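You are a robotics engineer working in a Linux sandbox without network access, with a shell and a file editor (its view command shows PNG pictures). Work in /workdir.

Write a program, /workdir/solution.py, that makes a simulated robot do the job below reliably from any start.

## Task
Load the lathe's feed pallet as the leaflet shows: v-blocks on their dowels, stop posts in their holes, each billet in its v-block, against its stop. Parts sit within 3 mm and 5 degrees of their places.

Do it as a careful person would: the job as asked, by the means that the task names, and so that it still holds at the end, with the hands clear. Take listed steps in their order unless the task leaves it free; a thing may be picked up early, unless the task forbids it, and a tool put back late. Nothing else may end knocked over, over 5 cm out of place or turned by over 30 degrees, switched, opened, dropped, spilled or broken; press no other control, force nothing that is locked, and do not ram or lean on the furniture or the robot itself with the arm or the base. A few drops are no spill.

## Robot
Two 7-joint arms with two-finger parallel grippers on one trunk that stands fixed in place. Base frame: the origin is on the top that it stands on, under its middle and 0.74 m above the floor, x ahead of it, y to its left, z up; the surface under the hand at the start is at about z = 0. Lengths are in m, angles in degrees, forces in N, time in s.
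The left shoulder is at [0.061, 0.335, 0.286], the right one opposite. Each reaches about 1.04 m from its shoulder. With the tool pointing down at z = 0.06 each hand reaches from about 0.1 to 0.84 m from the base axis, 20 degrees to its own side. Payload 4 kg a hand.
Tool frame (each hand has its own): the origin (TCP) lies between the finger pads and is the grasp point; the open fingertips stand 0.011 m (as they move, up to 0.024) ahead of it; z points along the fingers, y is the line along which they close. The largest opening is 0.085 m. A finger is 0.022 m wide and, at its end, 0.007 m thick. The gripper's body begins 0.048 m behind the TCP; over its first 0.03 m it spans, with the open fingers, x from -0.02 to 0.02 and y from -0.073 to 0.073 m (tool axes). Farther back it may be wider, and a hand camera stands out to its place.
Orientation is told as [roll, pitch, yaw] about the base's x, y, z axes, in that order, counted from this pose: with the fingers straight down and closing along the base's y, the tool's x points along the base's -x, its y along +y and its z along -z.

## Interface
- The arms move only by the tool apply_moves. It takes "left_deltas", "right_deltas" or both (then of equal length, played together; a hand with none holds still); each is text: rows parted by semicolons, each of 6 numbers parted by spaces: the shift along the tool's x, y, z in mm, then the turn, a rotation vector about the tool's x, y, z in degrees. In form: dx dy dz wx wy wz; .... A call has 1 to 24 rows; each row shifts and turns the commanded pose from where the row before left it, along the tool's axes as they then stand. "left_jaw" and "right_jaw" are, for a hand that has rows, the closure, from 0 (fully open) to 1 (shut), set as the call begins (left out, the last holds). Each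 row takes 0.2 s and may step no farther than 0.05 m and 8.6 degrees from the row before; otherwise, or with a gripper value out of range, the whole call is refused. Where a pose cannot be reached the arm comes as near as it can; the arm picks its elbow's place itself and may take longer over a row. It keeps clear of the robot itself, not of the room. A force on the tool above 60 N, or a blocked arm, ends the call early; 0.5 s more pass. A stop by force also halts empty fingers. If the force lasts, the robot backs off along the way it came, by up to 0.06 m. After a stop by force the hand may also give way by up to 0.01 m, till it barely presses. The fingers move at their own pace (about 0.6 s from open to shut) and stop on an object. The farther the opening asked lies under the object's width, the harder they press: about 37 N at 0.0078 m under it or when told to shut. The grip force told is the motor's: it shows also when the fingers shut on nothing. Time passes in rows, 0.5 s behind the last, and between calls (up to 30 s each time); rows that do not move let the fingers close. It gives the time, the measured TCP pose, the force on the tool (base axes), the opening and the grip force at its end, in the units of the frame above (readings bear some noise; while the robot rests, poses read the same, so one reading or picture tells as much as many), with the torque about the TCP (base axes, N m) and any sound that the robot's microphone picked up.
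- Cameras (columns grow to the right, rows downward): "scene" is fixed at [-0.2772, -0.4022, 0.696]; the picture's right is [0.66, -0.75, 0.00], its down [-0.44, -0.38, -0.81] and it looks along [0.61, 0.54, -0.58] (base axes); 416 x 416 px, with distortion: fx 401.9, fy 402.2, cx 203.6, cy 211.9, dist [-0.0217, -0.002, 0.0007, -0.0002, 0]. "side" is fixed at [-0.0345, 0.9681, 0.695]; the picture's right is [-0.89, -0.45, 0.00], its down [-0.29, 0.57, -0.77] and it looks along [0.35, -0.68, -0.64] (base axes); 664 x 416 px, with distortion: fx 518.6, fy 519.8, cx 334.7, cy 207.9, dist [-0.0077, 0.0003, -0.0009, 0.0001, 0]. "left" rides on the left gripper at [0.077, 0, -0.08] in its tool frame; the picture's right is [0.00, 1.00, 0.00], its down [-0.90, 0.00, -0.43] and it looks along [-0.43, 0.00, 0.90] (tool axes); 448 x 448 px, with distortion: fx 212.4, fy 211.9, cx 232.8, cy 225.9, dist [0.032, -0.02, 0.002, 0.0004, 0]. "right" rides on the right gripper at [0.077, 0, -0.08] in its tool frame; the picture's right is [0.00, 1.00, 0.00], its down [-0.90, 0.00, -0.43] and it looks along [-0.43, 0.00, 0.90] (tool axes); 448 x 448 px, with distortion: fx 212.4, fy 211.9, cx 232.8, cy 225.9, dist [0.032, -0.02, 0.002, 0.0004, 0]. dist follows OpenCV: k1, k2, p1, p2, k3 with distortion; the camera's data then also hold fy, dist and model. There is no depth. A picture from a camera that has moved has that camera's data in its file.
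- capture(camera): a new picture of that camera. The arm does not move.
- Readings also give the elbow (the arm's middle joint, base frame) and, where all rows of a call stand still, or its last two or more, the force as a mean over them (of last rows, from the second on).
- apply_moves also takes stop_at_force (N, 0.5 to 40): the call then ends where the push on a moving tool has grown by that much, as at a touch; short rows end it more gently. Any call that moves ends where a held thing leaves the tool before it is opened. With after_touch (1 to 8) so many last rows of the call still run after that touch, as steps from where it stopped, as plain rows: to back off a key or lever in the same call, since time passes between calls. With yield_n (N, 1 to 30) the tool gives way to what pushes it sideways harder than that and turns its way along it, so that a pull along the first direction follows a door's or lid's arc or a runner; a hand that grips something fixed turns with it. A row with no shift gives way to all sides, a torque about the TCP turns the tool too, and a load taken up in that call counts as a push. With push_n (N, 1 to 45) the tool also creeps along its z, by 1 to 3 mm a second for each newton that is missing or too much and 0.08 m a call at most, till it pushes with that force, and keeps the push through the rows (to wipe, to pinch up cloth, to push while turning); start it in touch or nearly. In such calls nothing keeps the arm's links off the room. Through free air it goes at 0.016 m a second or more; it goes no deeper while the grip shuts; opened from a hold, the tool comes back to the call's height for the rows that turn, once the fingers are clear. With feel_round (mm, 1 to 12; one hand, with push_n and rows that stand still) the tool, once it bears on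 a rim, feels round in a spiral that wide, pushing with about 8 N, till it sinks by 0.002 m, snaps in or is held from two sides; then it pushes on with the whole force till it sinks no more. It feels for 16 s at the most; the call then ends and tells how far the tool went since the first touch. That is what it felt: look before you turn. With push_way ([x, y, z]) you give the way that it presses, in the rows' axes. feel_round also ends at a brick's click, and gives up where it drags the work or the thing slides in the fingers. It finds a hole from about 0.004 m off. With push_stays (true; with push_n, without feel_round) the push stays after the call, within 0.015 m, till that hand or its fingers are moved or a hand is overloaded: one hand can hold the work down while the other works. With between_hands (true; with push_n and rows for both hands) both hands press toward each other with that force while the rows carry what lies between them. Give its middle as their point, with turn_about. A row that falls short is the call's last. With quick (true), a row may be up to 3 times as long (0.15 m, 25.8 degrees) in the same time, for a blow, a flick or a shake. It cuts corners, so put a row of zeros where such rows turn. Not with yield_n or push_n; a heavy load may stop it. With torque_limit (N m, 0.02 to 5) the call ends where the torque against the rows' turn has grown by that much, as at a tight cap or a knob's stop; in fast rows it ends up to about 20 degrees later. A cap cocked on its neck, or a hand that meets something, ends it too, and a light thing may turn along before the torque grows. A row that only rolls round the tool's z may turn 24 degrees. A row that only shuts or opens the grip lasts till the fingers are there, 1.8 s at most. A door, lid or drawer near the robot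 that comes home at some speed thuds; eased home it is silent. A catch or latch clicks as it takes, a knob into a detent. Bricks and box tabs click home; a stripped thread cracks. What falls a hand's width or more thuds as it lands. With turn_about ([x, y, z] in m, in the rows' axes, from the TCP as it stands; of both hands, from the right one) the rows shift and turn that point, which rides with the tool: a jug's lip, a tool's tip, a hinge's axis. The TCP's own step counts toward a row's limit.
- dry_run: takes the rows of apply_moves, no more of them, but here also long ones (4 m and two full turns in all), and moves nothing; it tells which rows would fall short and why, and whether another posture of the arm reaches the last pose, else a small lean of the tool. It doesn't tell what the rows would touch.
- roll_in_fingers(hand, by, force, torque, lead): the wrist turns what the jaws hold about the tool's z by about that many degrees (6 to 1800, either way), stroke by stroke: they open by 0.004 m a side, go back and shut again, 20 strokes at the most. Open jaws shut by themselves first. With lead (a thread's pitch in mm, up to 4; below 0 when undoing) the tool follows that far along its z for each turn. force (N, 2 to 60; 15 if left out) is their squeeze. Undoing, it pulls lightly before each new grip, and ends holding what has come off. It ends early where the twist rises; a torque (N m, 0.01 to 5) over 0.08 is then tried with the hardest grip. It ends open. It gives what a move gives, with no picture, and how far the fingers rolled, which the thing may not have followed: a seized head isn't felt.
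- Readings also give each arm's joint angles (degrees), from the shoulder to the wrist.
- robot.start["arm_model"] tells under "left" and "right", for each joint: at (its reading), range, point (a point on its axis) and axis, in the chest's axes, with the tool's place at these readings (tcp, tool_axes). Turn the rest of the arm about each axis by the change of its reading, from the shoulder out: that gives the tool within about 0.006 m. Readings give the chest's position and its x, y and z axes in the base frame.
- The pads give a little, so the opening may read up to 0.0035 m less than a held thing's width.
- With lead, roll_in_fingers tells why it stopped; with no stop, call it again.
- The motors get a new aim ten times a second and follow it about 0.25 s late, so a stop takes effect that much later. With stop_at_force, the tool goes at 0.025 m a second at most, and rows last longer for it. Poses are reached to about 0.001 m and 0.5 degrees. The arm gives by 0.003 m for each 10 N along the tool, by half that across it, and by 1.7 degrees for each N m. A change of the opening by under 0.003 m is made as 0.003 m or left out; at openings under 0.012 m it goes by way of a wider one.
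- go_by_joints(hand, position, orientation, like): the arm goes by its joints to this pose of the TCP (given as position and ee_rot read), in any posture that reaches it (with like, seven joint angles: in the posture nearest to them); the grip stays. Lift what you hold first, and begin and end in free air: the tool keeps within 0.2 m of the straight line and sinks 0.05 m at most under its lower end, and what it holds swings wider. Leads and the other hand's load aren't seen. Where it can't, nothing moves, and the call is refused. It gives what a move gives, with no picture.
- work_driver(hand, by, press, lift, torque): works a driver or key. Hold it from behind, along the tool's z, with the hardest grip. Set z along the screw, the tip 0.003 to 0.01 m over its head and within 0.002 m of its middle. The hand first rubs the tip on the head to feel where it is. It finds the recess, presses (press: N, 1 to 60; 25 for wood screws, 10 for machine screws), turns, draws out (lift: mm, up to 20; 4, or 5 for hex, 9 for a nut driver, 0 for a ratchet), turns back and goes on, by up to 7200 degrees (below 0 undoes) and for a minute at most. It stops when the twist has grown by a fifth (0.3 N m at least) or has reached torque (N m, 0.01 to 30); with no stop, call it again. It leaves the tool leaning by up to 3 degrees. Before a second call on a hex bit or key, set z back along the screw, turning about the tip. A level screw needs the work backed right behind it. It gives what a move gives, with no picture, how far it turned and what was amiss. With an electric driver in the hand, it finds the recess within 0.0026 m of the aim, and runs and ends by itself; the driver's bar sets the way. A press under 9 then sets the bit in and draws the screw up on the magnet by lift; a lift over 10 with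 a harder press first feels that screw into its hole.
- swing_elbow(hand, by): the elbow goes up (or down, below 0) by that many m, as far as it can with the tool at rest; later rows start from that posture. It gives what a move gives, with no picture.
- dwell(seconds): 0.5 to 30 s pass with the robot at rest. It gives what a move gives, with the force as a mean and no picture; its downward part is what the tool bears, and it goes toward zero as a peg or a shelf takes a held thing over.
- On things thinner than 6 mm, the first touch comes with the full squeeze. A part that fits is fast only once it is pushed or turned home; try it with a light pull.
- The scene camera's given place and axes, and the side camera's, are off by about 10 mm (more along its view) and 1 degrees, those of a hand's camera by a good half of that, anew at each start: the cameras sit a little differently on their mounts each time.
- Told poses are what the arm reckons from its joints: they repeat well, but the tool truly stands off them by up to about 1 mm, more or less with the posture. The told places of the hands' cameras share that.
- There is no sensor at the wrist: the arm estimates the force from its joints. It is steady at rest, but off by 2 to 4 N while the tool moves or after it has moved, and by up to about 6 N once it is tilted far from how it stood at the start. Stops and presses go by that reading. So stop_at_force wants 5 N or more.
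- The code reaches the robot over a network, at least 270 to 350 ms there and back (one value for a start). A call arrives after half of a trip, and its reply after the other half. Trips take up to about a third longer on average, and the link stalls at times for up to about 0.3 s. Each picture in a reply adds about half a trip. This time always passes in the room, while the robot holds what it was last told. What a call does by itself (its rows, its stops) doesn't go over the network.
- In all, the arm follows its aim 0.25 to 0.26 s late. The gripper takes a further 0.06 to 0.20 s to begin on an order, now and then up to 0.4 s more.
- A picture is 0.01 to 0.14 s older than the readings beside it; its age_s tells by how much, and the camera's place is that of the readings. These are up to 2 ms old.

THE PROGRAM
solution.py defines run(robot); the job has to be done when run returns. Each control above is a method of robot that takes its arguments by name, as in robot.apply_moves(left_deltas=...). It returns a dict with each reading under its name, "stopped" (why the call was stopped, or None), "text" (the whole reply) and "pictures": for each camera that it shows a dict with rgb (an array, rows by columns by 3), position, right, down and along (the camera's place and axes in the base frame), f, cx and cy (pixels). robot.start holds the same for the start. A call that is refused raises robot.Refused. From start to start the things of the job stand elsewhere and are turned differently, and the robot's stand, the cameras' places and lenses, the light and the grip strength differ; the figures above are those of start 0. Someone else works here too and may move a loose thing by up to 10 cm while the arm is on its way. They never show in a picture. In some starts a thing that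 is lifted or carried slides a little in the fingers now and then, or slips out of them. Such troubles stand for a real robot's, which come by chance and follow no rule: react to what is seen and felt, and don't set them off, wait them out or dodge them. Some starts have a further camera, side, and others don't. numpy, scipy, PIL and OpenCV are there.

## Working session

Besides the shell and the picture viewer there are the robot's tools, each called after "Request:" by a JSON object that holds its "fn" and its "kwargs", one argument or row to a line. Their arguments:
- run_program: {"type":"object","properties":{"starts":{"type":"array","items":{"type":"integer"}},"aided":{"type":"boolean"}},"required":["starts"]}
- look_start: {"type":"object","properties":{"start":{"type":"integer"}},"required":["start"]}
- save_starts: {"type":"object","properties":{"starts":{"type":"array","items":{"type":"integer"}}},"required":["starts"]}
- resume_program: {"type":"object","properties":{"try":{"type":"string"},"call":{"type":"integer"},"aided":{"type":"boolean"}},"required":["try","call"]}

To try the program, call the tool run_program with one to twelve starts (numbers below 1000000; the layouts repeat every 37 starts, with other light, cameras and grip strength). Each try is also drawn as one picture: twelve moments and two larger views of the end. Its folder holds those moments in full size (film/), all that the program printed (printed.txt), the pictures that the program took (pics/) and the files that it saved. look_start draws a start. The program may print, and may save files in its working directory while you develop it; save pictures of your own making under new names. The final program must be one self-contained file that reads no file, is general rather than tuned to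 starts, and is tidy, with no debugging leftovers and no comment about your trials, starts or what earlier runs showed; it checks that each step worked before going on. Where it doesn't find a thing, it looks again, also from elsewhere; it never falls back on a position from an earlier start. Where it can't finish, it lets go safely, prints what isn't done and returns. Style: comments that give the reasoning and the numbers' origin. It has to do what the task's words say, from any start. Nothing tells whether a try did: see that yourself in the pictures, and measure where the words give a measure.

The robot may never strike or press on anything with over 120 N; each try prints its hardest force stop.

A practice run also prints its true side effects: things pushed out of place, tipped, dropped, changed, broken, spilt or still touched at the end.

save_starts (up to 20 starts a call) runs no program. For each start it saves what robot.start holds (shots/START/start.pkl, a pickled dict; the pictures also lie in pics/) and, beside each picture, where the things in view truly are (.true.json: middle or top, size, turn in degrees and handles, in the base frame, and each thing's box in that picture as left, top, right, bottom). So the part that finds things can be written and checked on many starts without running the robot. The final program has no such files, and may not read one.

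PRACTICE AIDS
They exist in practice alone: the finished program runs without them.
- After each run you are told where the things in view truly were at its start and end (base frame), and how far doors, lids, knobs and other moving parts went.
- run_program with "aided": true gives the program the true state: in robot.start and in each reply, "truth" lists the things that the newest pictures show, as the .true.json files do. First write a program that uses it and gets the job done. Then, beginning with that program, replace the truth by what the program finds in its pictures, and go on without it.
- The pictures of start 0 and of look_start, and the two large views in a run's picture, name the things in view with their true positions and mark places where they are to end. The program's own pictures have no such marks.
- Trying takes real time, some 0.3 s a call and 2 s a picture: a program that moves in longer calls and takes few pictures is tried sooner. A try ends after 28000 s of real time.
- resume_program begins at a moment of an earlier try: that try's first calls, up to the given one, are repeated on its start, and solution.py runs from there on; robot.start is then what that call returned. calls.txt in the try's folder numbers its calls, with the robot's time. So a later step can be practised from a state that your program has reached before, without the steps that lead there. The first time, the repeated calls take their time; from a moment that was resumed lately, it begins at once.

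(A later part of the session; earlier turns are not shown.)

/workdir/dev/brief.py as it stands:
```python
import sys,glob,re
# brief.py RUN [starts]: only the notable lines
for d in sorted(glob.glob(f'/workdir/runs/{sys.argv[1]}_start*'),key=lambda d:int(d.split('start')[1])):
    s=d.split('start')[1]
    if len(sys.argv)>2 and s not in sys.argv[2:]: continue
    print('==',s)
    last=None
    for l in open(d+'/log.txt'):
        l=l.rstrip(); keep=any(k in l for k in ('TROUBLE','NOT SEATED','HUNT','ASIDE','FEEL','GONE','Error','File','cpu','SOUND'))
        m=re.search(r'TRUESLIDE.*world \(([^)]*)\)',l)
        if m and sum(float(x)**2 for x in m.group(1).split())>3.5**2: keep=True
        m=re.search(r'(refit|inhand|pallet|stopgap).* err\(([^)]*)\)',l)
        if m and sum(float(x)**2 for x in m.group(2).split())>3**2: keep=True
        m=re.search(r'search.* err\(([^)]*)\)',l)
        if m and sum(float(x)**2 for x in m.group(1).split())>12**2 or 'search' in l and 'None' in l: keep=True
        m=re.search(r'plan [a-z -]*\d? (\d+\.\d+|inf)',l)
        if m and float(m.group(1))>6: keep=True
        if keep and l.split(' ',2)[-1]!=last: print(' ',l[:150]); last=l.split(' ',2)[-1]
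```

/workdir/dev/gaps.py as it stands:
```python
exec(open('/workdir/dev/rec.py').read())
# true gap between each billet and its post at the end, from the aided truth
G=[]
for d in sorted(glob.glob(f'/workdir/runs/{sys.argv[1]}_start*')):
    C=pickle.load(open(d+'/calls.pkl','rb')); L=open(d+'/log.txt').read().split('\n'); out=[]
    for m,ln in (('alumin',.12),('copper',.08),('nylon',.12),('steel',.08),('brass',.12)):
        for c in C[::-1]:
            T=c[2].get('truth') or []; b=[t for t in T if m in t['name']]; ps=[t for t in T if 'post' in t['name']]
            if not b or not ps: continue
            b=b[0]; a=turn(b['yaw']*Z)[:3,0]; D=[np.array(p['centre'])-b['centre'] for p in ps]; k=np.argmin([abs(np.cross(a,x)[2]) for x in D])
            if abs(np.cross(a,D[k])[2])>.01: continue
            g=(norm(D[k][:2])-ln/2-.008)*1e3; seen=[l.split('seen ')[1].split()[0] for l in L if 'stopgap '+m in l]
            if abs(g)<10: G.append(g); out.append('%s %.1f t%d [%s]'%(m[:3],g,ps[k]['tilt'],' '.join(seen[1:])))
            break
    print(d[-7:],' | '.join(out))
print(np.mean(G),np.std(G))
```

Request:
{"fn": "run_program", "kwargs": {
  "starts": [29,33,34,35,36,42,50,58,62,47,60,39],
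  "aided": true
}}

```text
start 29: the program ran to its end; ended at 772 s after 405 calls; force stops 0; side effects: none; picture: runs/020_start29/film.png
truly, at the start (base frame, m): pallet plate middle [0.295, 0.189, 0.015], turned -91.0 degrees; blue v-block middle [0.457, 0.466, 0.017], turned 8.0 degrees; stop post middle [0.465, 0.288, 0.038], turned -90.0 degrees; aluminium billet middle [0.38, -0.11, 0.034], turned -90.0 degrees; green v-block middle [0.39, 0.589, 0.013], turned -74.0 degrees; stop post middle [0.465, 0.244, 0.038], turned -90.0 degrees; copper billet middle [0.442, -0.11, 0.024], turned -90.0 degrees; red v-block middle [0.602, 0.55, 0.016], turned 43.0 degrees; stop post middle [0.465, 0.2, 0.038], turned -90.0 degrees; nylon billet middle [0.19, -0.14, 0.02], turned -41.0 degrees; yellow v-block middle [0.258, 0.461, 0.014], turned -147.0 degrees; stop post middle [0.465, 0.156, 0.038], turned -90.0 degrees; steel billet middle [0.565, -0.1, 0.021], turned -27.0 degrees; white v-block middle [0.446, 0.368, 0.012], turned 52.0 degrees; stop post middle [0.465, 0.112, 0.038], turned -90.0 degrees; brass billet middle [0.318, -0.11, 0.022], turned -90.0 degrees
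truly, at the end (base frame, m): pallet plate middle [0.295, 0.189, 0.015], turned -91.0 degrees; blue v-block middle [0.294, 0.341, 0.036], turned -91.0 degrees; stop post middle [0.36, 0.036, 0.039], turned 179.0 degrees; aluminium billet middle [0.295, 0.341, 0.065], turned -1.0 degrees; green v-block middle [0.293, 0.265, 0.032], turned -90.0 degrees; stop post middle [0.341, 0.113, 0.039], turned 29.0 degrees; copper billet middle [0.294, 0.265, 0.053], turned 0.0 degrees; red v-block middle [0.293, 0.189, 0.035], turned -91.0 degrees; stop post middle [0.361, 0.188, 0.039], turned 150.0 degrees; nylon billet middle [0.293, 0.189, 0.061], turned -1.0 degrees; yellow v-block middle [0.291, 0.113, 0.033], turned 89.0 degrees; stop post middle [0.342, 0.264, 0.039], turned -60.0 degrees; steel billet middle [0.293, 0.113, 0.056], turned -1.0 degrees; white v-block middle [0.291, 0.037, 0.031], turned 89.0 degrees; stop post middle [0.363, 0.34, 0.039], turned -149.0 degrees; brass billet middle [0.291, 0.037, 0.051], turned 179.0 degrees
Trouble: lifting the blue v-block, the hand was stopped in row 7 (left hand): the held thing left the tool; the commanded pose is now the measured one.
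The pallet is loaded.

start 33: the program ran to its end; ended at 778 s after 395 calls; force stops 0; side effects: none; picture: runs/020_start33/film.png
truly, at the start (base frame, m): pallet plate middle [0.306, 0.181, 0.015], turned -78.0 degrees; blue v-block middle [0.411, 0.446, 0.017], turned 69.0 degrees; stop post middle [0.465, 0.288, 0.038], turned -90.0 degrees; aluminium billet middle [0.38, -0.11, 0.034], turned -90.0 degrees; green v-block middle [0.415, 0.584, 0.013], turned 17.0 degrees; stop post middle [0.465, 0.244, 0.038], turned -90.0 degrees; copper billet middle [0.487, -0.205, 0.014], turned -38.0 degrees; red v-block middle [0.56, 0.532, 0.016], turned 82.0 degrees; stop post middle [0.465, 0.2, 0.038], turned -90.0 degrees; nylon billet middle [0.246, -0.278, 0.02], turned -163.0 degrees; yellow v-block middle [0.301, 0.493, 0.014], turned -142.0 degrees; stop post middle [0.465, 0.156, 0.038], turned -90.0 degrees; steel billet middle [0.621, -0.108, 0.016], turned -123.0 degrees; white v-block middle [0.505, 0.412, 0.012], turned -162.0 degrees; stop post middle [0.465, 0.112, 0.038], turned -90.0 degrees; brass billet middle [0.318, -0.11, 0.022], turned -90.0 degrees
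truly, at the end (base frame, m): pallet plate middle [0.306, 0.181, 0.015], turned -78.0 degrees; blue v-block middle [0.27, 0.329, 0.036], turned 102.0 degrees; stop post middle [0.403, 0.047, 0.039], turned -137.0 degrees; aluminium billet middle [0.271, 0.329, 0.065], turned 12.0 degrees; green v-block middle [0.287, 0.254, 0.032], turned 103.0 degrees; stop post middle [0.367, 0.117, 0.039], turned -165.0 degrees; copper billet middle [0.287, 0.254, 0.053], turned 13.0 degrees; red v-block middle [0.303, 0.18, 0.035], turned 103.0 degrees; stop post middle [0.37, 0.195, 0.039], turned -77.0 degrees; nylon billet middle [0.304, 0.18, 0.061], turned 13.0 degrees; yellow v-block middle [0.32, 0.106, 0.033], turned -77.0 degrees; stop post middle [0.334, 0.265, 0.039], turned -108.0 degrees; steel billet middle [0.32, 0.106, 0.056], turned 13.0 degrees; white v-block middle [0.336, 0.031, 0.031], turned 103.0 degrees; stop post middle [0.338, 0.343, 0.039], turned 72.0 degrees; brass billet middle [0.337, 0.032, 0.051], turned 13.0 degrees
The pallet is loaded.

start 34: the program ran to its end; ended at 783 s after 401 calls; force stops 0; side effects: none; picture: runs/020_start34/film.png
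truly, at the start (base frame, m): pallet plate middle [0.277, 0.191, 0.015], turned -95.0 degrees; blue v-block middle [0.414, 0.498, 0.017], turned -160.0 degrees; stop post middle [0.465, 0.288, 0.038], turned -90.0 degrees; aluminium billet middle [0.38, -0.11, 0.034], turned -90.0 degrees; green v-block middle [0.291, 0.587, 0.013], turned 16.0 degrees; stop post middle [0.465, 0.244, 0.038], turned -90.0 degrees; copper billet middle [0.58, -0.161, 0.014], turned -41.0 degrees; red v-block middle [0.506, 0.557, 0.016], turned -74.0 degrees; stop post middle [0.465, 0.2, 0.038], turned -90.0 degrees; nylon billet middle [0.23, -0.18, 0.02], turned 149.0 degrees; yellow v-block middle [0.299, 0.47, 0.014], turned -102.0 degrees; stop post middle [0.465, 0.156, 0.038], turned -90.0 degrees; steel billet middle [0.504, 0.0, 0.016], turned 25.0 degrees; white v-block middle [0.503, 0.36, 0.012], turned -83.0 degrees; stop post middle [0.465, 0.112, 0.038], turned -90.0 degrees; brass billet middle [0.318, -0.11, 0.022], turned -90.0 degrees
truly, at the end (base frame, m): pallet plate middle [0.277, 0.191, 0.015], turned -95.0 degrees; blue v-block middle [0.288, 0.342, 0.036], turned -94.0 degrees; stop post middle [0.329, 0.033, 0.039], turned 175.0 degrees; aluminium billet middle [0.289, 0.342, 0.065], turned -4.0 degrees; green v-block middle [0.281, 0.267, 0.032], turned -95.0 degrees; stop post middle [0.316, 0.111, 0.039], turned 115.0 degrees; copper billet middle [0.282, 0.267, 0.053], turned -5.0 degrees; red v-block middle [0.275, 0.191, 0.035], turned -95.0 degrees; stop post middle [0.343, 0.184, 0.039], turned 25.0 degrees; nylon billet middle [0.275, 0.191, 0.061], turned 175.0 degrees; yellow v-block middle [0.268, 0.115, 0.033], turned -95.0 degrees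; stop post middle [0.33, 0.262, 0.039], turned -64.0 degrees; steel billet middle [0.268, 0.115, 0.056], turned 175.0 degrees; white v-block middle [0.26, 0.039, 0.031], turned 85.0 degrees; stop post middle [0.357, 0.336, 0.039], turned 25.0 degrees; brass billet middle [0.261, 0.039, 0.051], turned -5.0 degrees
Trouble: the aluminium billet is not where it was.
The pallet is loaded.

start 35: the program ran to its end; ended at 743 s after 398 calls; force stops 0; side effects: none; picture: runs/020_start35/film.png
truly, at the start (base frame, m): pallet plate middle [0.307, 0.213, 0.015], turned -97.0 degrees; blue v-block middle [0.517, 0.489, 0.017], turned -83.0 degrees; stop post middle [0.465, 0.288, 0.038], turned -90.0 degrees; aluminium billet middle [0.38, -0.11, 0.034], turned -90.0 degrees; green v-block middle [0.417, 0.637, 0.013], turned 8.0 degrees; stop post middle [0.465, 0.244, 0.038], turned -90.0 degrees; copper billet middle [0.442, -0.147, 0.023], turned -88.0 degrees; red v-block middle [0.534, 0.601, 0.016], turned -10.0 degrees; stop post middle [0.465, 0.2, 0.038], turned -90.0 degrees; nylon billet middle [0.179, -0.159, 0.02], turned -50.0 degrees; yellow v-block middle [0.218, 0.502, 0.014], turned -56.0 degrees; stop post middle [0.465, 0.156, 0.038], turned -90.0 degrees; steel billet middle [0.463, 0.001, 0.016], turned 118.0 degrees; white v-block middle [0.389, 0.508, 0.012], turned -106.0 degrees; stop post middle [0.465, 0.112, 0.038], turned -90.0 degrees; brass billet middle [0.297, -0.192, 0.017], turned -76.0 degrees
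truly, at the end (base frame, m): pallet plate middle [0.307, 0.213, 0.015], turned -97.0 degrees; blue v-block middle [0.323, 0.364, 0.036], turned -97.0 degrees; stop post middle [0.353, 0.054, 0.039], turned 172.0 degrees; aluminium billet middle [0.324, 0.364, 0.065], turned -7.0 degrees; green v-block middle [0.314, 0.289, 0.032], turned 82.0 degrees; stop post middle [0.343, 0.132, 0.039], turned -128.0 degrees; copper billet middle [0.314, 0.289, 0.053], turned -8.0 degrees; red v-block middle [0.304, 0.213, 0.035], turned -97.0 degrees; stop post middle [0.372, 0.205, 0.039], turned -38.0 degrees; nylon billet middle [0.305, 0.213, 0.061], turned -7.0 degrees; yellow v-block middle [0.295, 0.138, 0.033], turned -97.0 degrees; stop post middle [0.362, 0.282, 0.039], turned -158.0 degrees; steel billet middle [0.295, 0.138, 0.056], turned -7.0 degrees; white v-block middle [0.284, 0.063, 0.031], turned -97.0 degrees; stop post middle [0.392, 0.355, 0.039], turned -98.0 degrees; brass billet middle [0.285, 0.062, 0.051], turned -7.0 degrees
The pallet is loaded.

start 36: the program ran to its end; ended at 764 s after 387 calls; force stops 0; side effects: none; picture: runs/020_start36/film.png
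truly, at the start (base frame, m): pallet plate middle [0.306, 0.063, 0.015], turned -90.0 degrees; blue v-block middle [0.471, 0.376, 0.017], turned -94.0 degrees; stop post middle [0.465, 0.188, 0.038], turned -90.0 degrees; aluminium billet middle [0.38, -0.21, 0.034], turned -90.0 degrees; green v-block middle [0.246, 0.502, 0.013], turned 122.0 degrees; stop post middle [0.465, 0.144, 0.038], turned -90.0 degrees; copper billet middle [0.469, -0.097, 0.014], turned -46.0 degrees; red v-block middle [0.377, 0.459, 0.016], turned 9.0 degrees; stop post middle [0.465, 0.1, 0.038], turned -90.0 degrees; nylon billet middle [0.187, -0.246, 0.02], turned -107.0 degrees; yellow v-block middle [0.273, 0.362, 0.014], turned -160.0 degrees; stop post middle [0.465, 0.056, 0.038], turned -90.0 degrees; steel billet middle [0.504, -0.21, 0.027], turned -90.0 degrees; white v-block middle [0.455, 0.269, 0.012], turned 145.0 degrees; stop post middle [0.465, 0.012, 0.038], turned -90.0 degrees; brass billet middle [0.318, -0.21, 0.022], turned -90.0 degrees
truly, at the end (base frame, m): pallet plate middle [0.306, 0.063, 0.015], turned -90.0 degrees; blue v-block middle [0.303, 0.215, 0.036], turned -90.0 degrees; stop post middle [0.374, -0.089, 0.039], turned -180.0 degrees; aluminium billet middle [0.304, 0.215, 0.065], turned 0.0 degrees; green v-block middle [0.304, 0.139, 0.032], turned 90.0 degrees; stop post middle [0.353, -0.013, 0.039], turned 180.0 degrees; copper billet middle [0.304, 0.139, 0.053], turned 0.0 degrees; red v-block middle [0.304, 0.063, 0.035], turned -90.0 degrees; stop post middle [0.372, 0.063, 0.039], turned 180.0 degrees; nylon billet middle [0.304, 0.063, 0.061], turned -180.0 degrees; yellow v-block middle [0.304, -0.013, 0.033], turned -89.0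 degrees; stop post middle [0.352, 0.139, 0.039], turned 149.0 degrees; steel billet middle [0.305, -0.013, 0.055], turned -179.0 degrees; white v-block middle [0.304, -0.089, 0.031], turned -90.0 degrees; stop post middle [0.372, 0.215, 0.039], turned 120.0 degrees; brass billet middle [0.306, -0.089, 0.051], turned 0.0 degrees
The pallet is loaded.

start 42: the program ran to its end; ended at 582 s after 211 calls; force stops 0; side effects: none; picture: runs/020_start42/film.png
truly, at the start (base frame, m): pallet plate middle [0.537, 0.153, 0.015], turned -95.0 degrees; blue v-block middle [0.827, -0.104, 0.017], turned 150.0 degrees; stop post middle [0.638, -0.115, 0.038], turned 180.0 degrees; aluminium billet middle [0.24, -0.03, 0.034], turned -180.0 degrees; green v-block middle [0.968, 0.094, 0.013], turned -102.0 degrees; stop post middle [0.594, -0.115, 0.038], turned 180.0 degrees; copper billet middle [0.376, -0.14, 0.014], turned 152.0 degrees; red v-block middle [0.889, -0.245, 0.016], turned -14.0 degrees; stop post middle [0.55, -0.115, 0.038], turned 180.0 degrees; nylon billet middle [0.187, 0.122, 0.02], turned 86.0 degrees; yellow v-block middle [0.713, 0.064, 0.014], turned 107.0 degrees; stop post middle [0.506, -0.115, 0.038], turned 180.0 degrees; steel billet middle [0.143, -0.153, 0.016], turned 159.0 degrees; white v-block middle [0.726, -0.05, 0.012], turned -34.0 degrees; stop post middle [0.462, -0.115, 0.038], turned -180.0 degrees; brass billet middle [0.176, 0.029, 0.019], turned -175.0 degrees
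truly, at the end (base frame, m): pallet plate middle [0.537, 0.153, 0.015], turned -95.0 degrees; blue v-block middle [0.546, 0.305, 0.036], turned -95.0 degrees; stop post middle [0.638, -0.115, 0.038], turned 180.0 degrees; aluminium billet middle [0.24, -0.03, 0.034], turned -180.0 degrees; green v-block middle [0.54, 0.229, 0.032], turned -95.0 degrees; stop post middle [0.594, -0.115, 0.038], turned 180.0 degrees; copper billet middle [0.376, -0.14, 0.014], turned 152.0 degrees; red v-block middle [0.889, -0.245, 0.016], turned -14.0 degrees; stop post middle [0.55, -0.115, 0.038], turned 180.0 degrees; nylon billet middle [0.187, 0.122, 0.02], turned 86.0 degrees; yellow v-block middle [0.528, 0.078, 0.033], turned -95.0 degrees; stop post middle [0.506, -0.115, 0.038], turned 180.0 degrees; steel billet middle [0.143, -0.153, 0.016], turned 159.0 degrees; white v-block middle [0.522, 0.002, 0.031], turned -95.0 degrees; stop post middle [0.462, -0.115, 0.038], turned -180.0 degrees; brass billet middle [0.176, 0.029, 0.019], turned -175.0 degrees
Trouble: the right hand was stopped in row 13 (right hand): the held thing left the tool; the commanded pose is now the measured one.
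Trouble: there is no way to take the red v-block.
Trouble: there is no way to take the red v-block.
Trouble: there is no way to take the red v-block.
Trouble: there is no way to take the red v-block.
Trouble: there is no way to take the red v-block.
Trouble: there is no way to take the red v-block.
Not done: red v-block, stop post 1, stop post 2, stop post 3, stop post 4, stop post 5, aluminium billet, nylon billet, brass billet, copper billet, steel billet

start 50: the program ran to its end; ended at 1127 s after 555 calls; force stops 0; side effects: none; picture: runs/020_start50/film.png
truly, at the start (base frame, m): pallet plate middle [0.222, 0.216, 0.015], turned 95.0 degrees; blue v-block middle [0.448, 0.471, 0.017], turned -100.0 degrees; stop post middle [0.465, 0.288, 0.038], turned -90.0 degrees; aluminium billet middle [0.341, -0.098, 0.032], turned -100.0 degrees; green v-block middle [0.342, 0.693, 0.013], turned -106.0 degrees; stop post middle [0.465, 0.244, 0.038], turned -90.0 degrees; copper billet middle [0.512, -0.219, 0.014], turned -40.0 degrees; red v-block middle [0.511, 0.592, 0.016], turned -20.0 degrees; stop post middle [0.465, 0.2, 0.038], turned -90.0 degrees; nylon billet middle [0.208, -0.216, 0.02], turned -2.0 degrees; yellow v-block middle [0.31, 0.481, 0.014], turned -71.0 degrees; stop post middle [0.465, 0.156, 0.038], turned -90.0 degrees; steel billet middle [0.595, -0.103, 0.016], turned -47.0 degrees; white v-block middle [0.405, 0.384, 0.012], turned -83.0 degrees; stop post middle [0.465, 0.112, 0.038], turned -90.0 degrees; brass billet middle [0.289, -0.265, 0.013], turned 178.0 degrees
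truly, at the end (base frame, m): pallet plate middle [0.222, 0.216, 0.015], turned 95.0 degrees; blue v-block middle [0.239, 0.065, 0.036], turned -85.0 degrees; stop post middle [0.143, 0.361, 0.039], turned -144.0 degrees; aluminium billet middle [0.239, 0.065, 0.065], turned -175.0 degrees; green v-block middle [0.232, 0.141, 0.032], turned -84.0 degrees; stop post middle [0.17, 0.288, 0.039], turned 4.0 degrees; copper billet middle [0.231, 0.141, 0.053], turned -174.0 degrees; red v-block middle [0.225, 0.216, 0.035], turned -84.0 degrees; stop post middle [0.157, 0.21, 0.039], turned 35.0 degrees; nylon billet middle [0.225, 0.216, 0.061], turned 6.0 degrees; yellow v-block middle [0.218, 0.292, 0.033], turned -85.0 degrees; stop post middle [0.183, 0.136, 0.039], turned 5.0 degrees; steel billet middle [0.219, 0.292, 0.055], turned -175.0 degrees; white v-block middle [0.211, 0.368, 0.031], turned -84.0 degrees; stop post middle [0.171, 0.059, 0.039], turned -6.0 degrees; brass billet middle [0.212, 0.368, 0.051], turned -174.0 degrees
Trouble: lifting the stop post 1, the hand was stopped in row 7 (left hand): the held thing left the tool; the commanded pose is now the measured one.
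The pallet is loaded.

start 58: the program ran to its end; ended at 782 s after 395 calls; force stops 0; side effects: none; picture: runs/020_start58/film.png
truly, at the start (base frame, m): pallet plate middle [0.266, 0.201, 0.015], turned -80.0 degrees; blue v-block middle [0.416, 0.485, 0.017], turned -112.0 degrees; stop post middle [0.465, 0.288, 0.038], turned -90.0 degrees; aluminium billet middle [0.38, -0.11, 0.034], turned -90.0 degrees; green v-block middle [0.315, 0.604, 0.013], turned 104.0 degrees; stop post middle [0.465, 0.244, 0.038], turned -90.0 degrees; copper billet middle [0.492, -0.014, 0.014], turned -73.0 degrees; red v-block middle [0.556, 0.528, 0.016], turned 15.0 degrees; stop post middle [0.465, 0.2, 0.038], turned -90.0 degrees; nylon billet middle [0.121, -0.275, 0.02], turned 134.0 degrees; yellow v-block middle [0.237, 0.484, 0.014], turned 125.0 degrees; stop post middle [0.465, 0.156, 0.038], turned -90.0 degrees; steel billet middle [0.602, -0.077, 0.016], turned -67.0 degrees; white v-block middle [0.442, 0.382, 0.012], turned 37.0 degrees; stop post middle [0.465, 0.112, 0.038], turned -90.0 degrees; brass billet middle [0.318, -0.11, 0.022], turned -90.0 degrees
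truly, at the end (base frame, m): pallet plate middle [0.266, 0.201, 0.015], turned -80.0 degrees; blue v-block middle [0.236, 0.35, 0.036], turned -79.0 degrees; stop post middle [0.358, 0.063, 0.039], turned -170.0 degrees; aluminium billet middle [0.236, 0.35, 0.065], turned -169.0 degrees; green v-block middle [0.25, 0.275, 0.032], turned 101.0 degrees; stop post middle [0.325, 0.134, 0.039], turned -170.0 degrees; copper billet middle [0.25, 0.276, 0.053], turned 11.0 degrees; red v-block middle [0.263, 0.201, 0.035], turned -80.0 degrees; stop post middle [0.331, 0.213, 0.039], turned -139.0 degrees; nylon billet middle [0.264, 0.201, 0.061], turned 10.0 degrees; yellow v-block middle [0.277, 0.126, 0.033], turned 100.0 degrees; stop post middle [0.297, 0.284, 0.039], turned -170.0 degrees; steel billet middle [0.277, 0.126, 0.056], turned -170.0 degrees; white v-block middle [0.29, 0.051, 0.031], turned 100.0 degrees; stop post middle [0.303, 0.363, 0.039], turned -80.0 degrees; brass billet middle [0.291, 0.051, 0.051], turned -170.0 degrees
The pallet is loaded.

start 62: the program ran to its end; ended at 780 s after 423 calls; force stops 0; side effects: none; picture: runs/020_start62/film.png
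truly, at the start (base frame, m): pallet plate middle [0.31, 0.21, 0.015], turned -89.0 degrees; blue v-block middle [0.462, 0.492, 0.017], turned -65.0 degrees; stop post middle [0.465, 0.288, 0.038], turned -90.0 degrees; aluminium billet middle [0.38, -0.11, 0.034], turned -90.0 degrees; green v-block middle [0.213, 0.591, 0.013], turned 165.0 degrees; stop post middle [0.465, 0.244, 0.038], turned -90.0 degrees; copper billet middle [0.467, -0.042, 0.018], turned 85.0 degrees; red v-block middle [0.404, 0.642, 0.016], turned 59.0 degrees; stop post middle [0.465, 0.2, 0.038], turned -90.0 degrees; nylon billet middle [0.087, -0.043, 0.02], turned -123.0 degrees; yellow v-block middle [0.17, 0.477, 0.014], turned -139.0 degrees; stop post middle [0.465, 0.156, 0.038], turned -90.0 degrees; steel billet middle [0.642, -0.115, 0.016], turned 111.0 degrees; white v-block middle [0.475, 0.393, 0.012], turned 10.0 degrees; stop post middle [0.465, 0.112, 0.038], turned -90.0 degrees; brass billet middle [0.318, -0.11, 0.022], turned -90.0 degrees
truly, at the end (base frame, m): pallet plate middle [0.31, 0.21, 0.015], turned -89.0 degrees; blue v-block middle [0.306, 0.361, 0.036], turned -90.0 degrees; stop post middle [0.377, 0.058, 0.039], turned -179.0 degrees; aluminium billet middle [0.306, 0.361, 0.065], turned 0.0 degrees; green v-block middle [0.306, 0.286, 0.032], turned 90.0 degrees; stop post middle [0.356, 0.134, 0.039], turned -119.0 degrees; copper billet middle [0.307, 0.286, 0.053], turned 0.0 degrees; red v-block middle [0.307, 0.21, 0.035], turned 91.0 degrees; stop post middle [0.376, 0.21, 0.039], turned -59.0 degrees; nylon billet middle [0.308, 0.21, 0.061], turned -179.0 degrees; yellow v-block middle [0.308, 0.134, 0.033], turned 91.0 degrees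; stop post middle [0.355, 0.286, 0.039], turned -29.0 degrees; steel billet middle [0.308, 0.134, 0.056], turned 1.0 degrees; white v-block middle [0.308, 0.057, 0.031], turned 91.0 degrees; stop post middle [0.374, 0.362, 0.039], turned -119.0 degrees; brass billet middle [0.309, 0.058, 0.051], turned -179.0 degrees
The pallet is loaded.

start 47: the program ran to its end; ended at 782 s after 395 calls; force stops 0; side effects: none; picture: runs/020_start47/film.png
truly, at the start (base frame, m): pallet plate middle [0.248, 0.078, 0.015], turned -96.0 degrees; blue v-block middle [0.399, 0.413, 0.017], turned -95.0 degrees; stop post middle [0.415, 0.188, 0.038], turned -90.0 degrees; aluminium billet middle [0.33, -0.21, 0.034], turned -90.0 degrees; green v-block middle [0.185, 0.519, 0.013], turned -142.0 degrees; stop post middle [0.415, 0.144, 0.038], turned -90.0 degrees; copper billet middle [0.453, -0.098, 0.014], turned -42.0 degrees; red v-block middle [0.489, 0.509, 0.016], turned -96.0 degrees; stop post middle [0.415, 0.1, 0.038], turned -90.0 degrees; nylon billet middle [0.052, -0.217, 0.02], turned -84.0 degrees; yellow v-block middle [0.245, 0.34, 0.014], turned -49.0 degrees; stop post middle [0.415, 0.056, 0.038], turned -90.0 degrees; steel billet middle [0.513, -0.217, 0.021], turned 22.0 degrees; white v-block middle [0.416, 0.278, 0.012], turned -74.0 degrees; stop post middle [0.415, 0.012, 0.038], turned -90.0 degrees; brass billet middle [0.268, -0.21, 0.022], turned -90.0 degrees
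truly, at the end (base frame, m): pallet plate middle [0.248, 0.078, 0.015], turned -96.0 degrees; blue v-block middle [0.261, 0.23, 0.036], turned -96.0 degrees; stop post middle [0.298, -0.08, 0.039], turned 25.0 degrees; aluminium billet middle [0.262, 0.23, 0.065], turned 174.0 degrees; green v-block middle [0.253, 0.154, 0.032], turned 84.0 degrees; stop post middle [0.286, -0.002, 0.039], turned -96.0 degrees; copper billet middle [0.254, 0.154, 0.053], turned -6.0 degrees; red v-block middle [0.245, 0.079, 0.035], turned -96.0 degrees; stop post middle [0.314, 0.072, 0.039], turned -95.0 degrees; nylon billet middle [0.246, 0.078, 0.061], turned 174.0 degrees; yellow v-block middle [0.237, 0.004, 0.033], turned 84.0 degrees; stop post middle [0.302, 0.149, 0.039], turned -96.0 degrees; steel billet middle [0.238, 0.003, 0.056], turned 174.0 degrees; white v-block middle [0.229, -0.072, 0.031], turned 84.0 degrees; stop post middle [0.33, 0.223, 0.039], turned -156.0 degrees; brass billet middle [0.23, -0.072, 0.051], turned 174.0 degrees
The pallet is loaded.

start 60: the program ran to its end; ended at 749 s after 385 calls; force stops 0; side effects: none; picture: runs/020_start60/film.png
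truly, at the start (base frame, m): pallet plate middle [0.265, 0.218, 0.015], turned -102.0 degrees; blue v-block middle [0.451, 0.511, 0.017], turned -122.0 degrees; stop post middle [0.465, 0.288, 0.038], turned -90.0 degrees; aluminium billet middle [0.38, -0.11, 0.034], turned -90.0 degrees; green v-block middle [0.161, 0.481, 0.013], turned 86.0 degrees; stop post middle [0.465, 0.244, 0.038], turned -90.0 degrees; copper billet middle [0.465, -0.13, 0.022], turned -89.0 degrees; red v-block middle [0.365, 0.661, 0.016], turned 17.0 degrees; stop post middle [0.465, 0.2, 0.038], turned -90.0 degrees; nylon billet middle [0.088, -0.062, 0.02], turned -110.0 degrees; yellow v-block middle [0.336, 0.497, 0.014], turned -82.0 degrees; stop post middle [0.465, 0.156, 0.038], turned -90.0 degrees; steel billet middle [0.604, -0.207, 0.016], turned 98.0 degrees; white v-block middle [0.457, 0.407, 0.012], turned 98.0 degrees; stop post middle [0.465, 0.112, 0.038], turned -90.0 degrees; brass billet middle [0.318, -0.11, 0.022], turned -90.0 degrees
truly, at the end (base frame, m): pallet plate middle [0.265, 0.218, 0.015], turned -102.0 degrees; blue v-block middle [0.294, 0.367, 0.036], turned -103.0 degrees; stop post middle [0.297, 0.055, 0.039], turned -163.0 degrees; aluminium billet middle [0.295, 0.366, 0.065], turned -13.0 degrees; green v-block middle [0.278, 0.293, 0.032], turned 77.0 degrees; stop post middle [0.293, 0.134, 0.039], turned -132.0 degrees; copper billet middle [0.278, 0.293, 0.053], turned 167.0 degrees; red v-block middle [0.262, 0.218, 0.035], turned -103.0 degrees; stop post middle [0.329, 0.204, 0.039], turned -162.0 degrees; nylon billet middle [0.262, 0.218, 0.061], turned -13.0 degrees; yellow v-block middle [0.246, 0.145, 0.033], turned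 -102.0 degrees; stop post middle [0.325, 0.282, 0.039], turned -72.0 degrees; steel billet middle [0.247, 0.144, 0.056], turned -12.0 degrees; white v-block middle [0.23, 0.07, 0.031], turned 78.0 degrees; stop post middle [0.362, 0.352, 0.039], turned -133.0 degrees; brass billet middle [0.23, 0.07, 0.051], turned -12.0 degrees
The pallet is loaded.

start 39: the program ran to its end; ended at 772 s after 401 calls; force stops 0; side effects: none; picture: runs/020_start39/film.png
truly, at the start (base frame, m): pallet plate middle [0.251, 0.134, 0.015], turned -82.0 degrees; blue v-block middle [0.423, 0.42, 0.017], turned -164.0 degrees; stop post middle [0.415, 0.238, 0.038], turned -90.0 degrees; aluminium billet middle [0.33, -0.16, 0.034], turned -90.0 degrees; green v-block middle [0.196, 0.527, 0.013], turned 27.0 degrees; stop post middle [0.415, 0.194, 0.038], turned -90.0 degrees; copper billet middle [0.392, -0.16, 0.024], turned -90.0 degrees; red v-block middle [0.346, 0.634, 0.016], turned 73.0 degrees; stop post middle [0.415, 0.15, 0.038], turned -90.0 degrees; nylon billet middle [0.206, -0.16, 0.031], turned -90.0 degrees; yellow v-block middle [0.304, 0.404, 0.014], turned 15.0 degrees; stop post middle [0.415, 0.106, 0.038], turned -90.0 degrees; steel billet middle [0.399, -0.037, 0.016], turned -99.0 degrees; white v-block middle [0.44, 0.319, 0.012], turned -53.0 degrees; stop post middle [0.415, 0.062, 0.038], turned -90.0 degrees; brass billet middle [0.268, -0.16, 0.022], turned -90.0 degrees
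truly, at the end (base frame, m): pallet plate middle [0.251, 0.134, 0.015], turned -82.0 degrees; blue v-block middle [0.227, 0.285, 0.036], turned -82.0 degrees; stop post middle [0.337, -0.007, 0.039], turned -112.0 degrees; aluminium billet middle [0.228, 0.285, 0.065], turned -172.0 degrees; green v-block middle [0.237, 0.209, 0.032], turned -82.0 degrees; stop post middle [0.307, 0.066, 0.039], turned -82.0 degrees; copper billet middle [0.238, 0.21, 0.053], turned -172.0 degrees; red v-block middle [0.248, 0.134, 0.035], turned 98.0 degrees; stop post middle [0.316, 0.144, 0.039], turned -112.0 degrees; nylon billet middle [0.249, 0.134, 0.061], turned 8.0 degrees; yellow v-block middle [0.258, 0.059, 0.033], turned 98.0 degrees; stop post middle [0.286, 0.216, 0.039], turned -172.0 degrees; steel billet middle [0.259, 0.059, 0.056], turned -172.0 degrees; white v-block middle [0.269, -0.017, 0.031], turned -82.0 degrees; stop post middle [0.295, 0.294, 0.039], turned -172.0 degrees; brass billet middle [0.27, -0.017, 0.051], turned -172.0 degrees
The pallet is loaded.
```

```bash
cd /workdir && python3 dev/gaps.py 020 | tail -1; python3 dev/brief.py 020 | grep -v "search pallet" | cut -c1-140
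```

```text
0.19323187798448535 0.38444107688126206
== 29
  58 139s TROUBLE lifting the blue v-block, the hand was stopped in row 7 (left hand): the held thing left the tool; the commanded pose is n
  59 142s HUNT blue v-block
  403 761s refit stop post 4 0.67 moved(0.6 -0.0 -0.4)2.5deg err(-1.9 -2.8 -0.0) tilt 1
  405 772s cpu 86
== 33
  393 766s refit brass billet 0.81 moved(0.9 -0.8 -1.0)0.1deg err(0.2 -0.4 -3.0) tilt 6
  395 778s cpu 67
== 34
  259 506s search aluminium billet 0.22 None
  259 506s GONE aluminium billet
  259 506s TROUBLE the aluminium billet is not where it was
  260 509s HUNT aluminium billet
  401 783s cpu 70
== 35
  398 743s cpu 67
== 36
  387 764s cpu 66
== 39
  401 772s cpu 69
== 42
  31 57s TROUBLE no clear way for the right hand
  49 105s plan blue v-block 6.52 right [0.68, 5.2, 0.03, 28.46, -20.37, 234.4] (0.048, 0.064, None, None)
  49 105s plan green v-block 17.01 left [0.72, -15.17, 0.03, 0.96, -44.99, 181.22] (0.048, 0.064, True, None)
  49 105s plan red v-block inf
  59 149s TRUESLIDE yellow v-block world (0.2 0.0 -14.0) tool (2.1 -0.0 13.8) tilt 4 foot/top [0.063, 0.095]
  61 151s TRUESLIDE yellow v-block world (1.4 0.5 -13.7) tool (2.1 -0.6 13.6) tilt 1 foot/top [0.078, 0.107]
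  63 153s TRUESLIDE yellow v-block world (0.8 0.1 -14.1) tool (1.5 -0.2 14.0) tilt 1 foot/top [0.038, 0.067]
  71 166s plan blue v-block 6.47 right [0.68, 5.2, 0.03, 28.46, -20.37, 234.4] (0.048, 0.064, None, None)
  71 166s plan green v-block 16.88 left [0.72, -15.17, 0.03, 0.96, -44.99, 181.22] (0.048, 0.064, True, None)
  71 166s plan red v-block inf
  96 221s plan blue v-block 6.45 right [0.68, 5.2, 0.03, 28.46, -20.37, 234.4] (0.048, 0.064, None, None)
  96 221s plan green v-block 17.28 left [0.72, -15.17, 0.03, 0.96, -44.99, 181.22] (0.048, 0.064, True, None)
  96 221s plan red v-block inf
  100 233s plan blue v-block 6.31 right [0.68, 5.73, 0.03, 28.42, -20.42, 234.3] (0.048, 0.064, None, None)
  105 245s TROUBLE the right hand was stopped in row 13 (right hand): the held thing left the tool; the commanded pose is now the measured o
  106 247s HUNT blue v-block
  132 321s plan green v-block 16.87 left [0.72, -15.17, 0.03, 0.96, -44.99, 181.22] (0.048, 0.064, True, None)
  132 321s plan red v-block inf
  136 336s plan green v-block 16.69 left [0.71, -15.18, 0.03, 2.06, -44.95, 182.63] (0.048, 0.064, True, None)
  140 345s ASIDE green v-block
  170 398s plan red v-block inf
  170 398s TROUBLE there is no way to take the red v-block
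  171 404s HUNT red v-block
  177 418s refit red v-block 0.77 moved(-0.1 -0.0 0.1)0.1deg err(1.9 1.0 2.1) tilt 0
  177 418s plan red v-block inf
  177 418s TROUBLE there is no way to take the red v-block
  178 434s HUNT red v-block
  185 451s plan red v-block inf
  185 451s TROUBLE there is no way to take the red v-block
  186 468s HUNT red v-block
  193 486s refit red v-block 0.79 moved(-0.1 0.2 0.1)0.1deg err(2.6 1.3 1.1) tilt 0
  193 486s plan red v-block inf
  193 486s TROUBLE there is no way to take the red v-block
  193 486s HUNT red v-block
  200 520s refit red v-block 0.77 moved(-0.1 0.0 0.1)0.1deg err(2.3 1.2 1.6) tilt 0
  200 520s plan red v-block inf
  200 520s TROUBLE there is no way to take the red v-block
  201 536s HUNT red v-block
  208 554s plan red v-block inf
  208 554s TROUBLE there is no way to take the red v-block
  211 582s cpu 164
== 47
  146 329s TRUESLIDE white v-block world (0.8 -1.4 -4.4) tool (1.3 1.4 4.3) tilt 0 foot/top [0.039, 0.064]
  395 782s cpu 67
== 50
  115 247s TRUESLIDE red v-block world (1.5 1.0 -14.7) tool (5.5 -0.9 13.7) tilt 0 foot/top [0.019, 0.05]
  163 331s TROUBLE lifting the stop post 1, the hand was stopped in row 7 (left hand): the held thing left the tool; the commanded pose is n
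  164 333s HUNT stop post 1
  259 513s plan stop post 5 6.08 left [0.51, 13.61, 0.07, -25.56, 23.91, 226.9] (0.016, 0.032, None, None)
  290 581s GONE aluminium billet
  438 853s NOT SEATED steel billet 1.9mm 0.7deg
  474 931s NOT SEATED steel billet 2.3mm 1.4deg
  512 1011s NOT SEATED brass billet 2.2mm 0.8deg
  512 1011s plan brass billet 6.30 left [0.29, 10.24, 0.07, 1.9, 24.93, 175.64] (0.025, 0.041, None, None)
  519 1033s plan brass billet 6.36 left [0.29, 10.02, 0.07, 2.02, 24.92, 175.38] (0.025, 0.041, None, None)
  555 1127s cpu 95
== 58
  281 548s plan nylon billet 12.69 left [0.47, -97.81, 0.04, 19.33, -15.86, 50.63] (0.04, 0.056, None, None)
  310 614s plan nylon billet 12.63 left [0.48, -98.09, 0.04, 19.64, -15.47, 51.77] (0.04, 0.056, None, None)
  395 782s cpu 77
== 60
  349 674s GONE steel billet
  385 748s cpu 72
== 62
  277 514s plan nylon billet 7.47 right [0.46, 73.85, 0.04, 7.42, 23.87, 162.75] (0.04, 0.056, None, None)
  309 580s plan nylon billet 6.89 right [0.46, 73.86, 0.03, 7.26, 23.92, 163.13] (0.04, 0.056, None, None)
  325 607s stopgap nylon billet guess 2.6 seen 0.1 sup 0.86 err(3.4 -0.1 0.6) tilt 4
  329 613s NOT SEATED nylon billet 2.6mm 0.1deg
  379 697s GONE steel billet
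  423 780s cpu 81
```

```bash
cd /workdir && grep -E "stopgap|SEATED (steel|brass|nylon)|INSPECT|pallet .*err" runs/020_start50/log.txt | awk '$1>=395' | cut -c1-130 | head -70; grep -E "nylon|pallet" runs/020_start62/log.txt | awk '$1>=315 && $1<=330' | cut -c1-130
```

```text
398 763s pallet 0.85 moved(-0.1 -0.3 0.4)0.2deg err(0.5 0.0 0.2) tilt 0
398 763s stopgap copper billet guess 0.0 seen -0.3 sup 0.81 err(1.1 -0.4 -0.1) tilt 3
410 788s pallet 0.88 moved(1.9 -0.0 -0.2)0.0deg err(2.4 0.0 0.1) tilt 0
412 791s pallet 0.92 moved(-0.6 -0.2 -0.2)0.1deg err(1.9 -0.2 -0.1) tilt 0
419 800s pallet 0.87 moved(0.1 -0.6 0.3)0.1deg err(2.0 -0.8 0.2) tilt 0
419 800s stopgap steel billet guess 5.7 seen 5.8 sup 0.79 err(0.8 -0.7 -0.3) tilt 1
421 802s pallet 0.81 moved(0.1 0.2 -0.0)0.1deg err(2.1 -0.5 0.1) tilt 0
421 802s stopgap steel billet guess -0.9 seen -0.9 sup 0.80 err(0.4 0.2 -0.3) tilt 1
425 808s pallet 0.85 moved(0.2 0.3 0.2)0.0deg err(2.3 -0.2 0.4) tilt 0
425 808s stopgap steel billet guess 0.0 seen -0.3 sup 0.77 err(1.2 0.2 -0.1) tilt 2
425 808s SEATED steel billet 1.2mm 0.2deg
425 808s INSPECT
429 818s pallet 0.89 moved(-1.3 0.0 -0.2)0.2deg err(1.1 -0.2 0.2) tilt 0
429 818s stopgap aluminium billet guess 0.0 seen 0.0 sup 0.74 err(1.4 -0.1 -0.5) tilt 22
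429 818s stopgap copper billet guess 0.0 seen -0.8 sup 0.79 err(1.2 -0.2 -0.4) tilt 4
438 853s pallet 0.87 moved(1.2 -0.1 -0.4)0.1deg err(2.2 -0.2 -0.2) tilt 0
438 853s stopgap nylon billet guess 0.0 seen -0.8 sup 0.79 err(1.0 0.2 0.5) tilt 169
438 853s SEATED nylon billet 1.8mm 0.5deg
438 853s stopgap brass billet guess 0.0 seen -1.8 sup 0.78 err(-0.5 -0.6 -0.4) tilt 53
438 853s SEATED brass billet 2.1mm 0.9deg
438 853s stopgap steel billet guess 0.0 seen -2.0 sup 0.72 err(-0.5 -0.3 -0.6) tilt 2
438 853s NOT SEATED steel billet 1.9mm 0.7deg
448 869s pallet 0.86 moved(-0.0 0.1 0.3)0.0deg err(2.2 -0.1 0.1) tilt 0
450 872s pallet 0.87 moved(-0.3 -0.1 0.1)0.0deg err(1.9 -0.2 0.1) tilt 0
455 878s pallet 0.85 moved(-0.3 -0.2 -0.4)0.0deg err(1.5 -0.4 -0.2) tilt 0
455 878s stopgap steel billet guess 5.9 seen 5.5 sup 0.74 err(0.1 -0.6 -0.4) tilt 4
457 880s pallet 0.89 moved(0.5 0.3 0.2)0.0deg err(2.0 -0.1 -0.0) tilt 0
457 880s stopgap steel billet guess -0.6 seen -0.7 sup 0.80 err(0.3 0.2 -0.2) tilt 4
461 887s pallet 0.87 moved(0.1 0.2 -0.2)0.1deg err(2.1 0.1 -0.2) tilt 0
461 887s stopgap steel billet guess 0.0 seen -0.7 sup 0.75 err(0.5 0.4 0.4) tilt 6
461 887s SEATED steel billet 0.9mm 0.3deg
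461 887s INSPECT
465 897s pallet 0.88 moved(-1.1 -0.4 0.4)0.1deg err(1.0 -0.2 0.2) tilt 0
465 897s stopgap aluminium billet guess 0.0 seen -0.1 sup 0.69 err(1.3 -0.2 -0.5) tilt 23
465 897s stopgap copper billet guess 0.0 seen -0.8 sup 0.81 err(1.0 -0.3 -0.5) tilt 7
474 931s pallet 0.86 moved(1.3 0.1 -0.2)0.1deg err(2.2 -0.1 0.0) tilt 0
474 931s stopgap nylon billet guess 0.0 seen -0.7 sup 0.79 err(1.0 0.3 0.6) tilt 169
474 931s SEATED nylon billet 1.8mm 0.7deg
474 931s stopgap brass billet guess 0.0 seen -1.5 sup 0.76 err(-0.4 -0.6 -0.2) tilt 53
474 931s SEATED brass billet 2.2mm 0.9deg
474 931s stopgap steel billet guess 0.0 seen -2.5 sup 0.69 err(-1.1 -0.4 0.7) tilt 6
474 931s NOT SEATED steel billet 2.3mm 1.4deg
484 948s pallet 0.87 moved(-0.1 -0.1 -0.2)0.0deg err(2.1 -0.2 -0.2) tilt 0
486 950s pallet 0.87 moved(-0.1 -0.0 0.1)0.0deg err(2.0 -0.2 -0.1) tilt 0
493 959s pallet 0.82 moved(0.1 -0.2 -0.0)0.0deg err(2.1 -0.4 -0.1) tilt 0
493 959s stopgap steel billet guess 5.7 seen 5.7 sup 0.81 err(1.0 -0.5 -0.5) tilt 6
495 961s pallet 0.88 moved(0.3 -0.0 0.4)0.1deg err(2.4 -0.4 0.3) tilt 0
495 961s stopgap steel billet guess -0.3 seen -0.2 sup 0.83 err(1.2 -0.8 -0.1) tilt 6
499 968s pallet 0.88 moved(0.1 0.4 -0.2)0.1deg err(2.4 0.0 0.1) tilt 0
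499 968s stopgap steel billet guess 0.0 seen -0.0 sup 0.77 err(0.6 0.5 0.7) tilt 7
499 968s SEATED steel billet 0.8mm 0.2deg
499 968s INSPECT
503 978s pallet 0.89 moved(-1.5 -0.1 0.2)0.2deg err(0.9 -0.0 0.3) tilt 0
503 978s stopgap aluminium billet guess 0.0 seen -0.2 sup 0.75 err(1.2 -0.1 -0.4) tilt 23
503 978s stopgap copper billet guess 0.0 seen -1.0 sup 0.80 err(0.9 -0.3 -0.3) tilt 7
512 1011s pallet 0.85 moved(1.3 -0.0 -0.4)0.2deg err(2.3 -0.1 -0.1) tilt 0
512 1011s stopgap nylon billet guess 0.0 seen -1.7 sup 0.70 err(-0.0 0.3 0.3) tilt 170
512 1011s SEATED nylon billet 2.4mm 0.5deg
512 1011s stopgap brass billet guess 0.0 seen -1.9 sup 0.76 err(-0.7 -0.6 -0.4) tilt 53
512 1011s NOT SEATED brass billet 2.2mm 0.8deg
512 1011s stopgap steel billet guess 0.0 seen -1.7 sup 0.67 err(-1.2 -0.3 0.6) tilt 7
512 1011s SEATED steel billet 1.7mm 1.4deg
525 1043s pallet 0.82 moved(-0.9 0.3 0.2)0.1deg err(1.3 0.2 0.1) tilt 0
527 1046s pallet 0.81 moved(0.0 -0.2 -0.0)0.0deg err(1.4 -0.1 0.1) tilt 0
531 1051s pallet 0.79 moved(-0.2 -0.3 0.2)0.0deg err(1.2 -0.4 0.3) tilt 0
531 1051s stopgap brass billet guess 4.9 seen 4.8 sup 0.83 err(-0.5 -0.4 0.2) tilt 53
533 1053s pallet 0.75 moved(0.2 0.0 0.1)0.0deg err(1.4 -0.3 0.4) tilt 0
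533 1053s stopgap brass billet guess -0.1 seen 0.0 sup 0.83 err(0.1 -0.8 -0.1) tilt 53
537 1060s pallet 0.79 moved(0.0 0.2 -0.1)0.0deg err(1.4 -0.1 0.3) tilt 0
537 1060s stopgap brass billet guess 0.0 seen 0.8 sup 0.78 err(-0.1 -0.4 -0.2) tilt 53
315 595s inhand nylon billet 0.82/0.82 moved(-0.6 0.1 0.0)0.4deg err(0.3 0.2 0.6) tilt 4 gap 40.0
315 595s pallet 0.81 moved(1.5 1.1 -0.6)0.6deg err(-0.6 0.3 0.7) tilt 0
317 597s inhand nylon billet 0.86/0.86 moved(-0.2 0.1 0.2)0.2deg err(0.2 0.3 -0.0) tilt 4 gap 40.0
317 597s pallet 0.69 moved(0.5 -0.6 -0.3)0.3deg err(-0.1 -0.3 0.5) tilt 0
323 605s pallet 0.74 moved(0.8 0.9 -0.1)0.2deg err(0.8 0.6 0.3) tilt 0
323 605s stopgap nylon billet guess 5.1 seen 2.6 sup 0.87 err(2.7 -0.1 0.7) tilt 4
325 607s pallet 0.71 moved(0.2 0.2 -0.2)0.0deg err(1.0 0.8 0.1) tilt 0
325 607s stopgap nylon billet guess 2.6 seen 0.1 sup 0.86 err(3.4 -0.1 0.6) tilt 4
329 613s pallet 0.79 moved(-0.8 -0.6 -0.2)0.0deg err(0.2 0.1 -0.0) tilt 0
329 613s refit nylon billet 0.93 moved(-3.4 -0.8 0.4)0.1deg err(0.1 -0.1 0.9) tilt 4
329 613s stopgap nylon billet guess 0.0 seen 2.4 sup 0.92 err(0.3 -0.1 0.6) tilt 4
329 613s NOT SEATED nylon billet 2.6mm 0.1deg
329 613s plan nylon billet 1.05 right [0.59, 65.58, 0.08, -0.0, 0.0, 294.92] (0.04, 0.056, None, None)
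```

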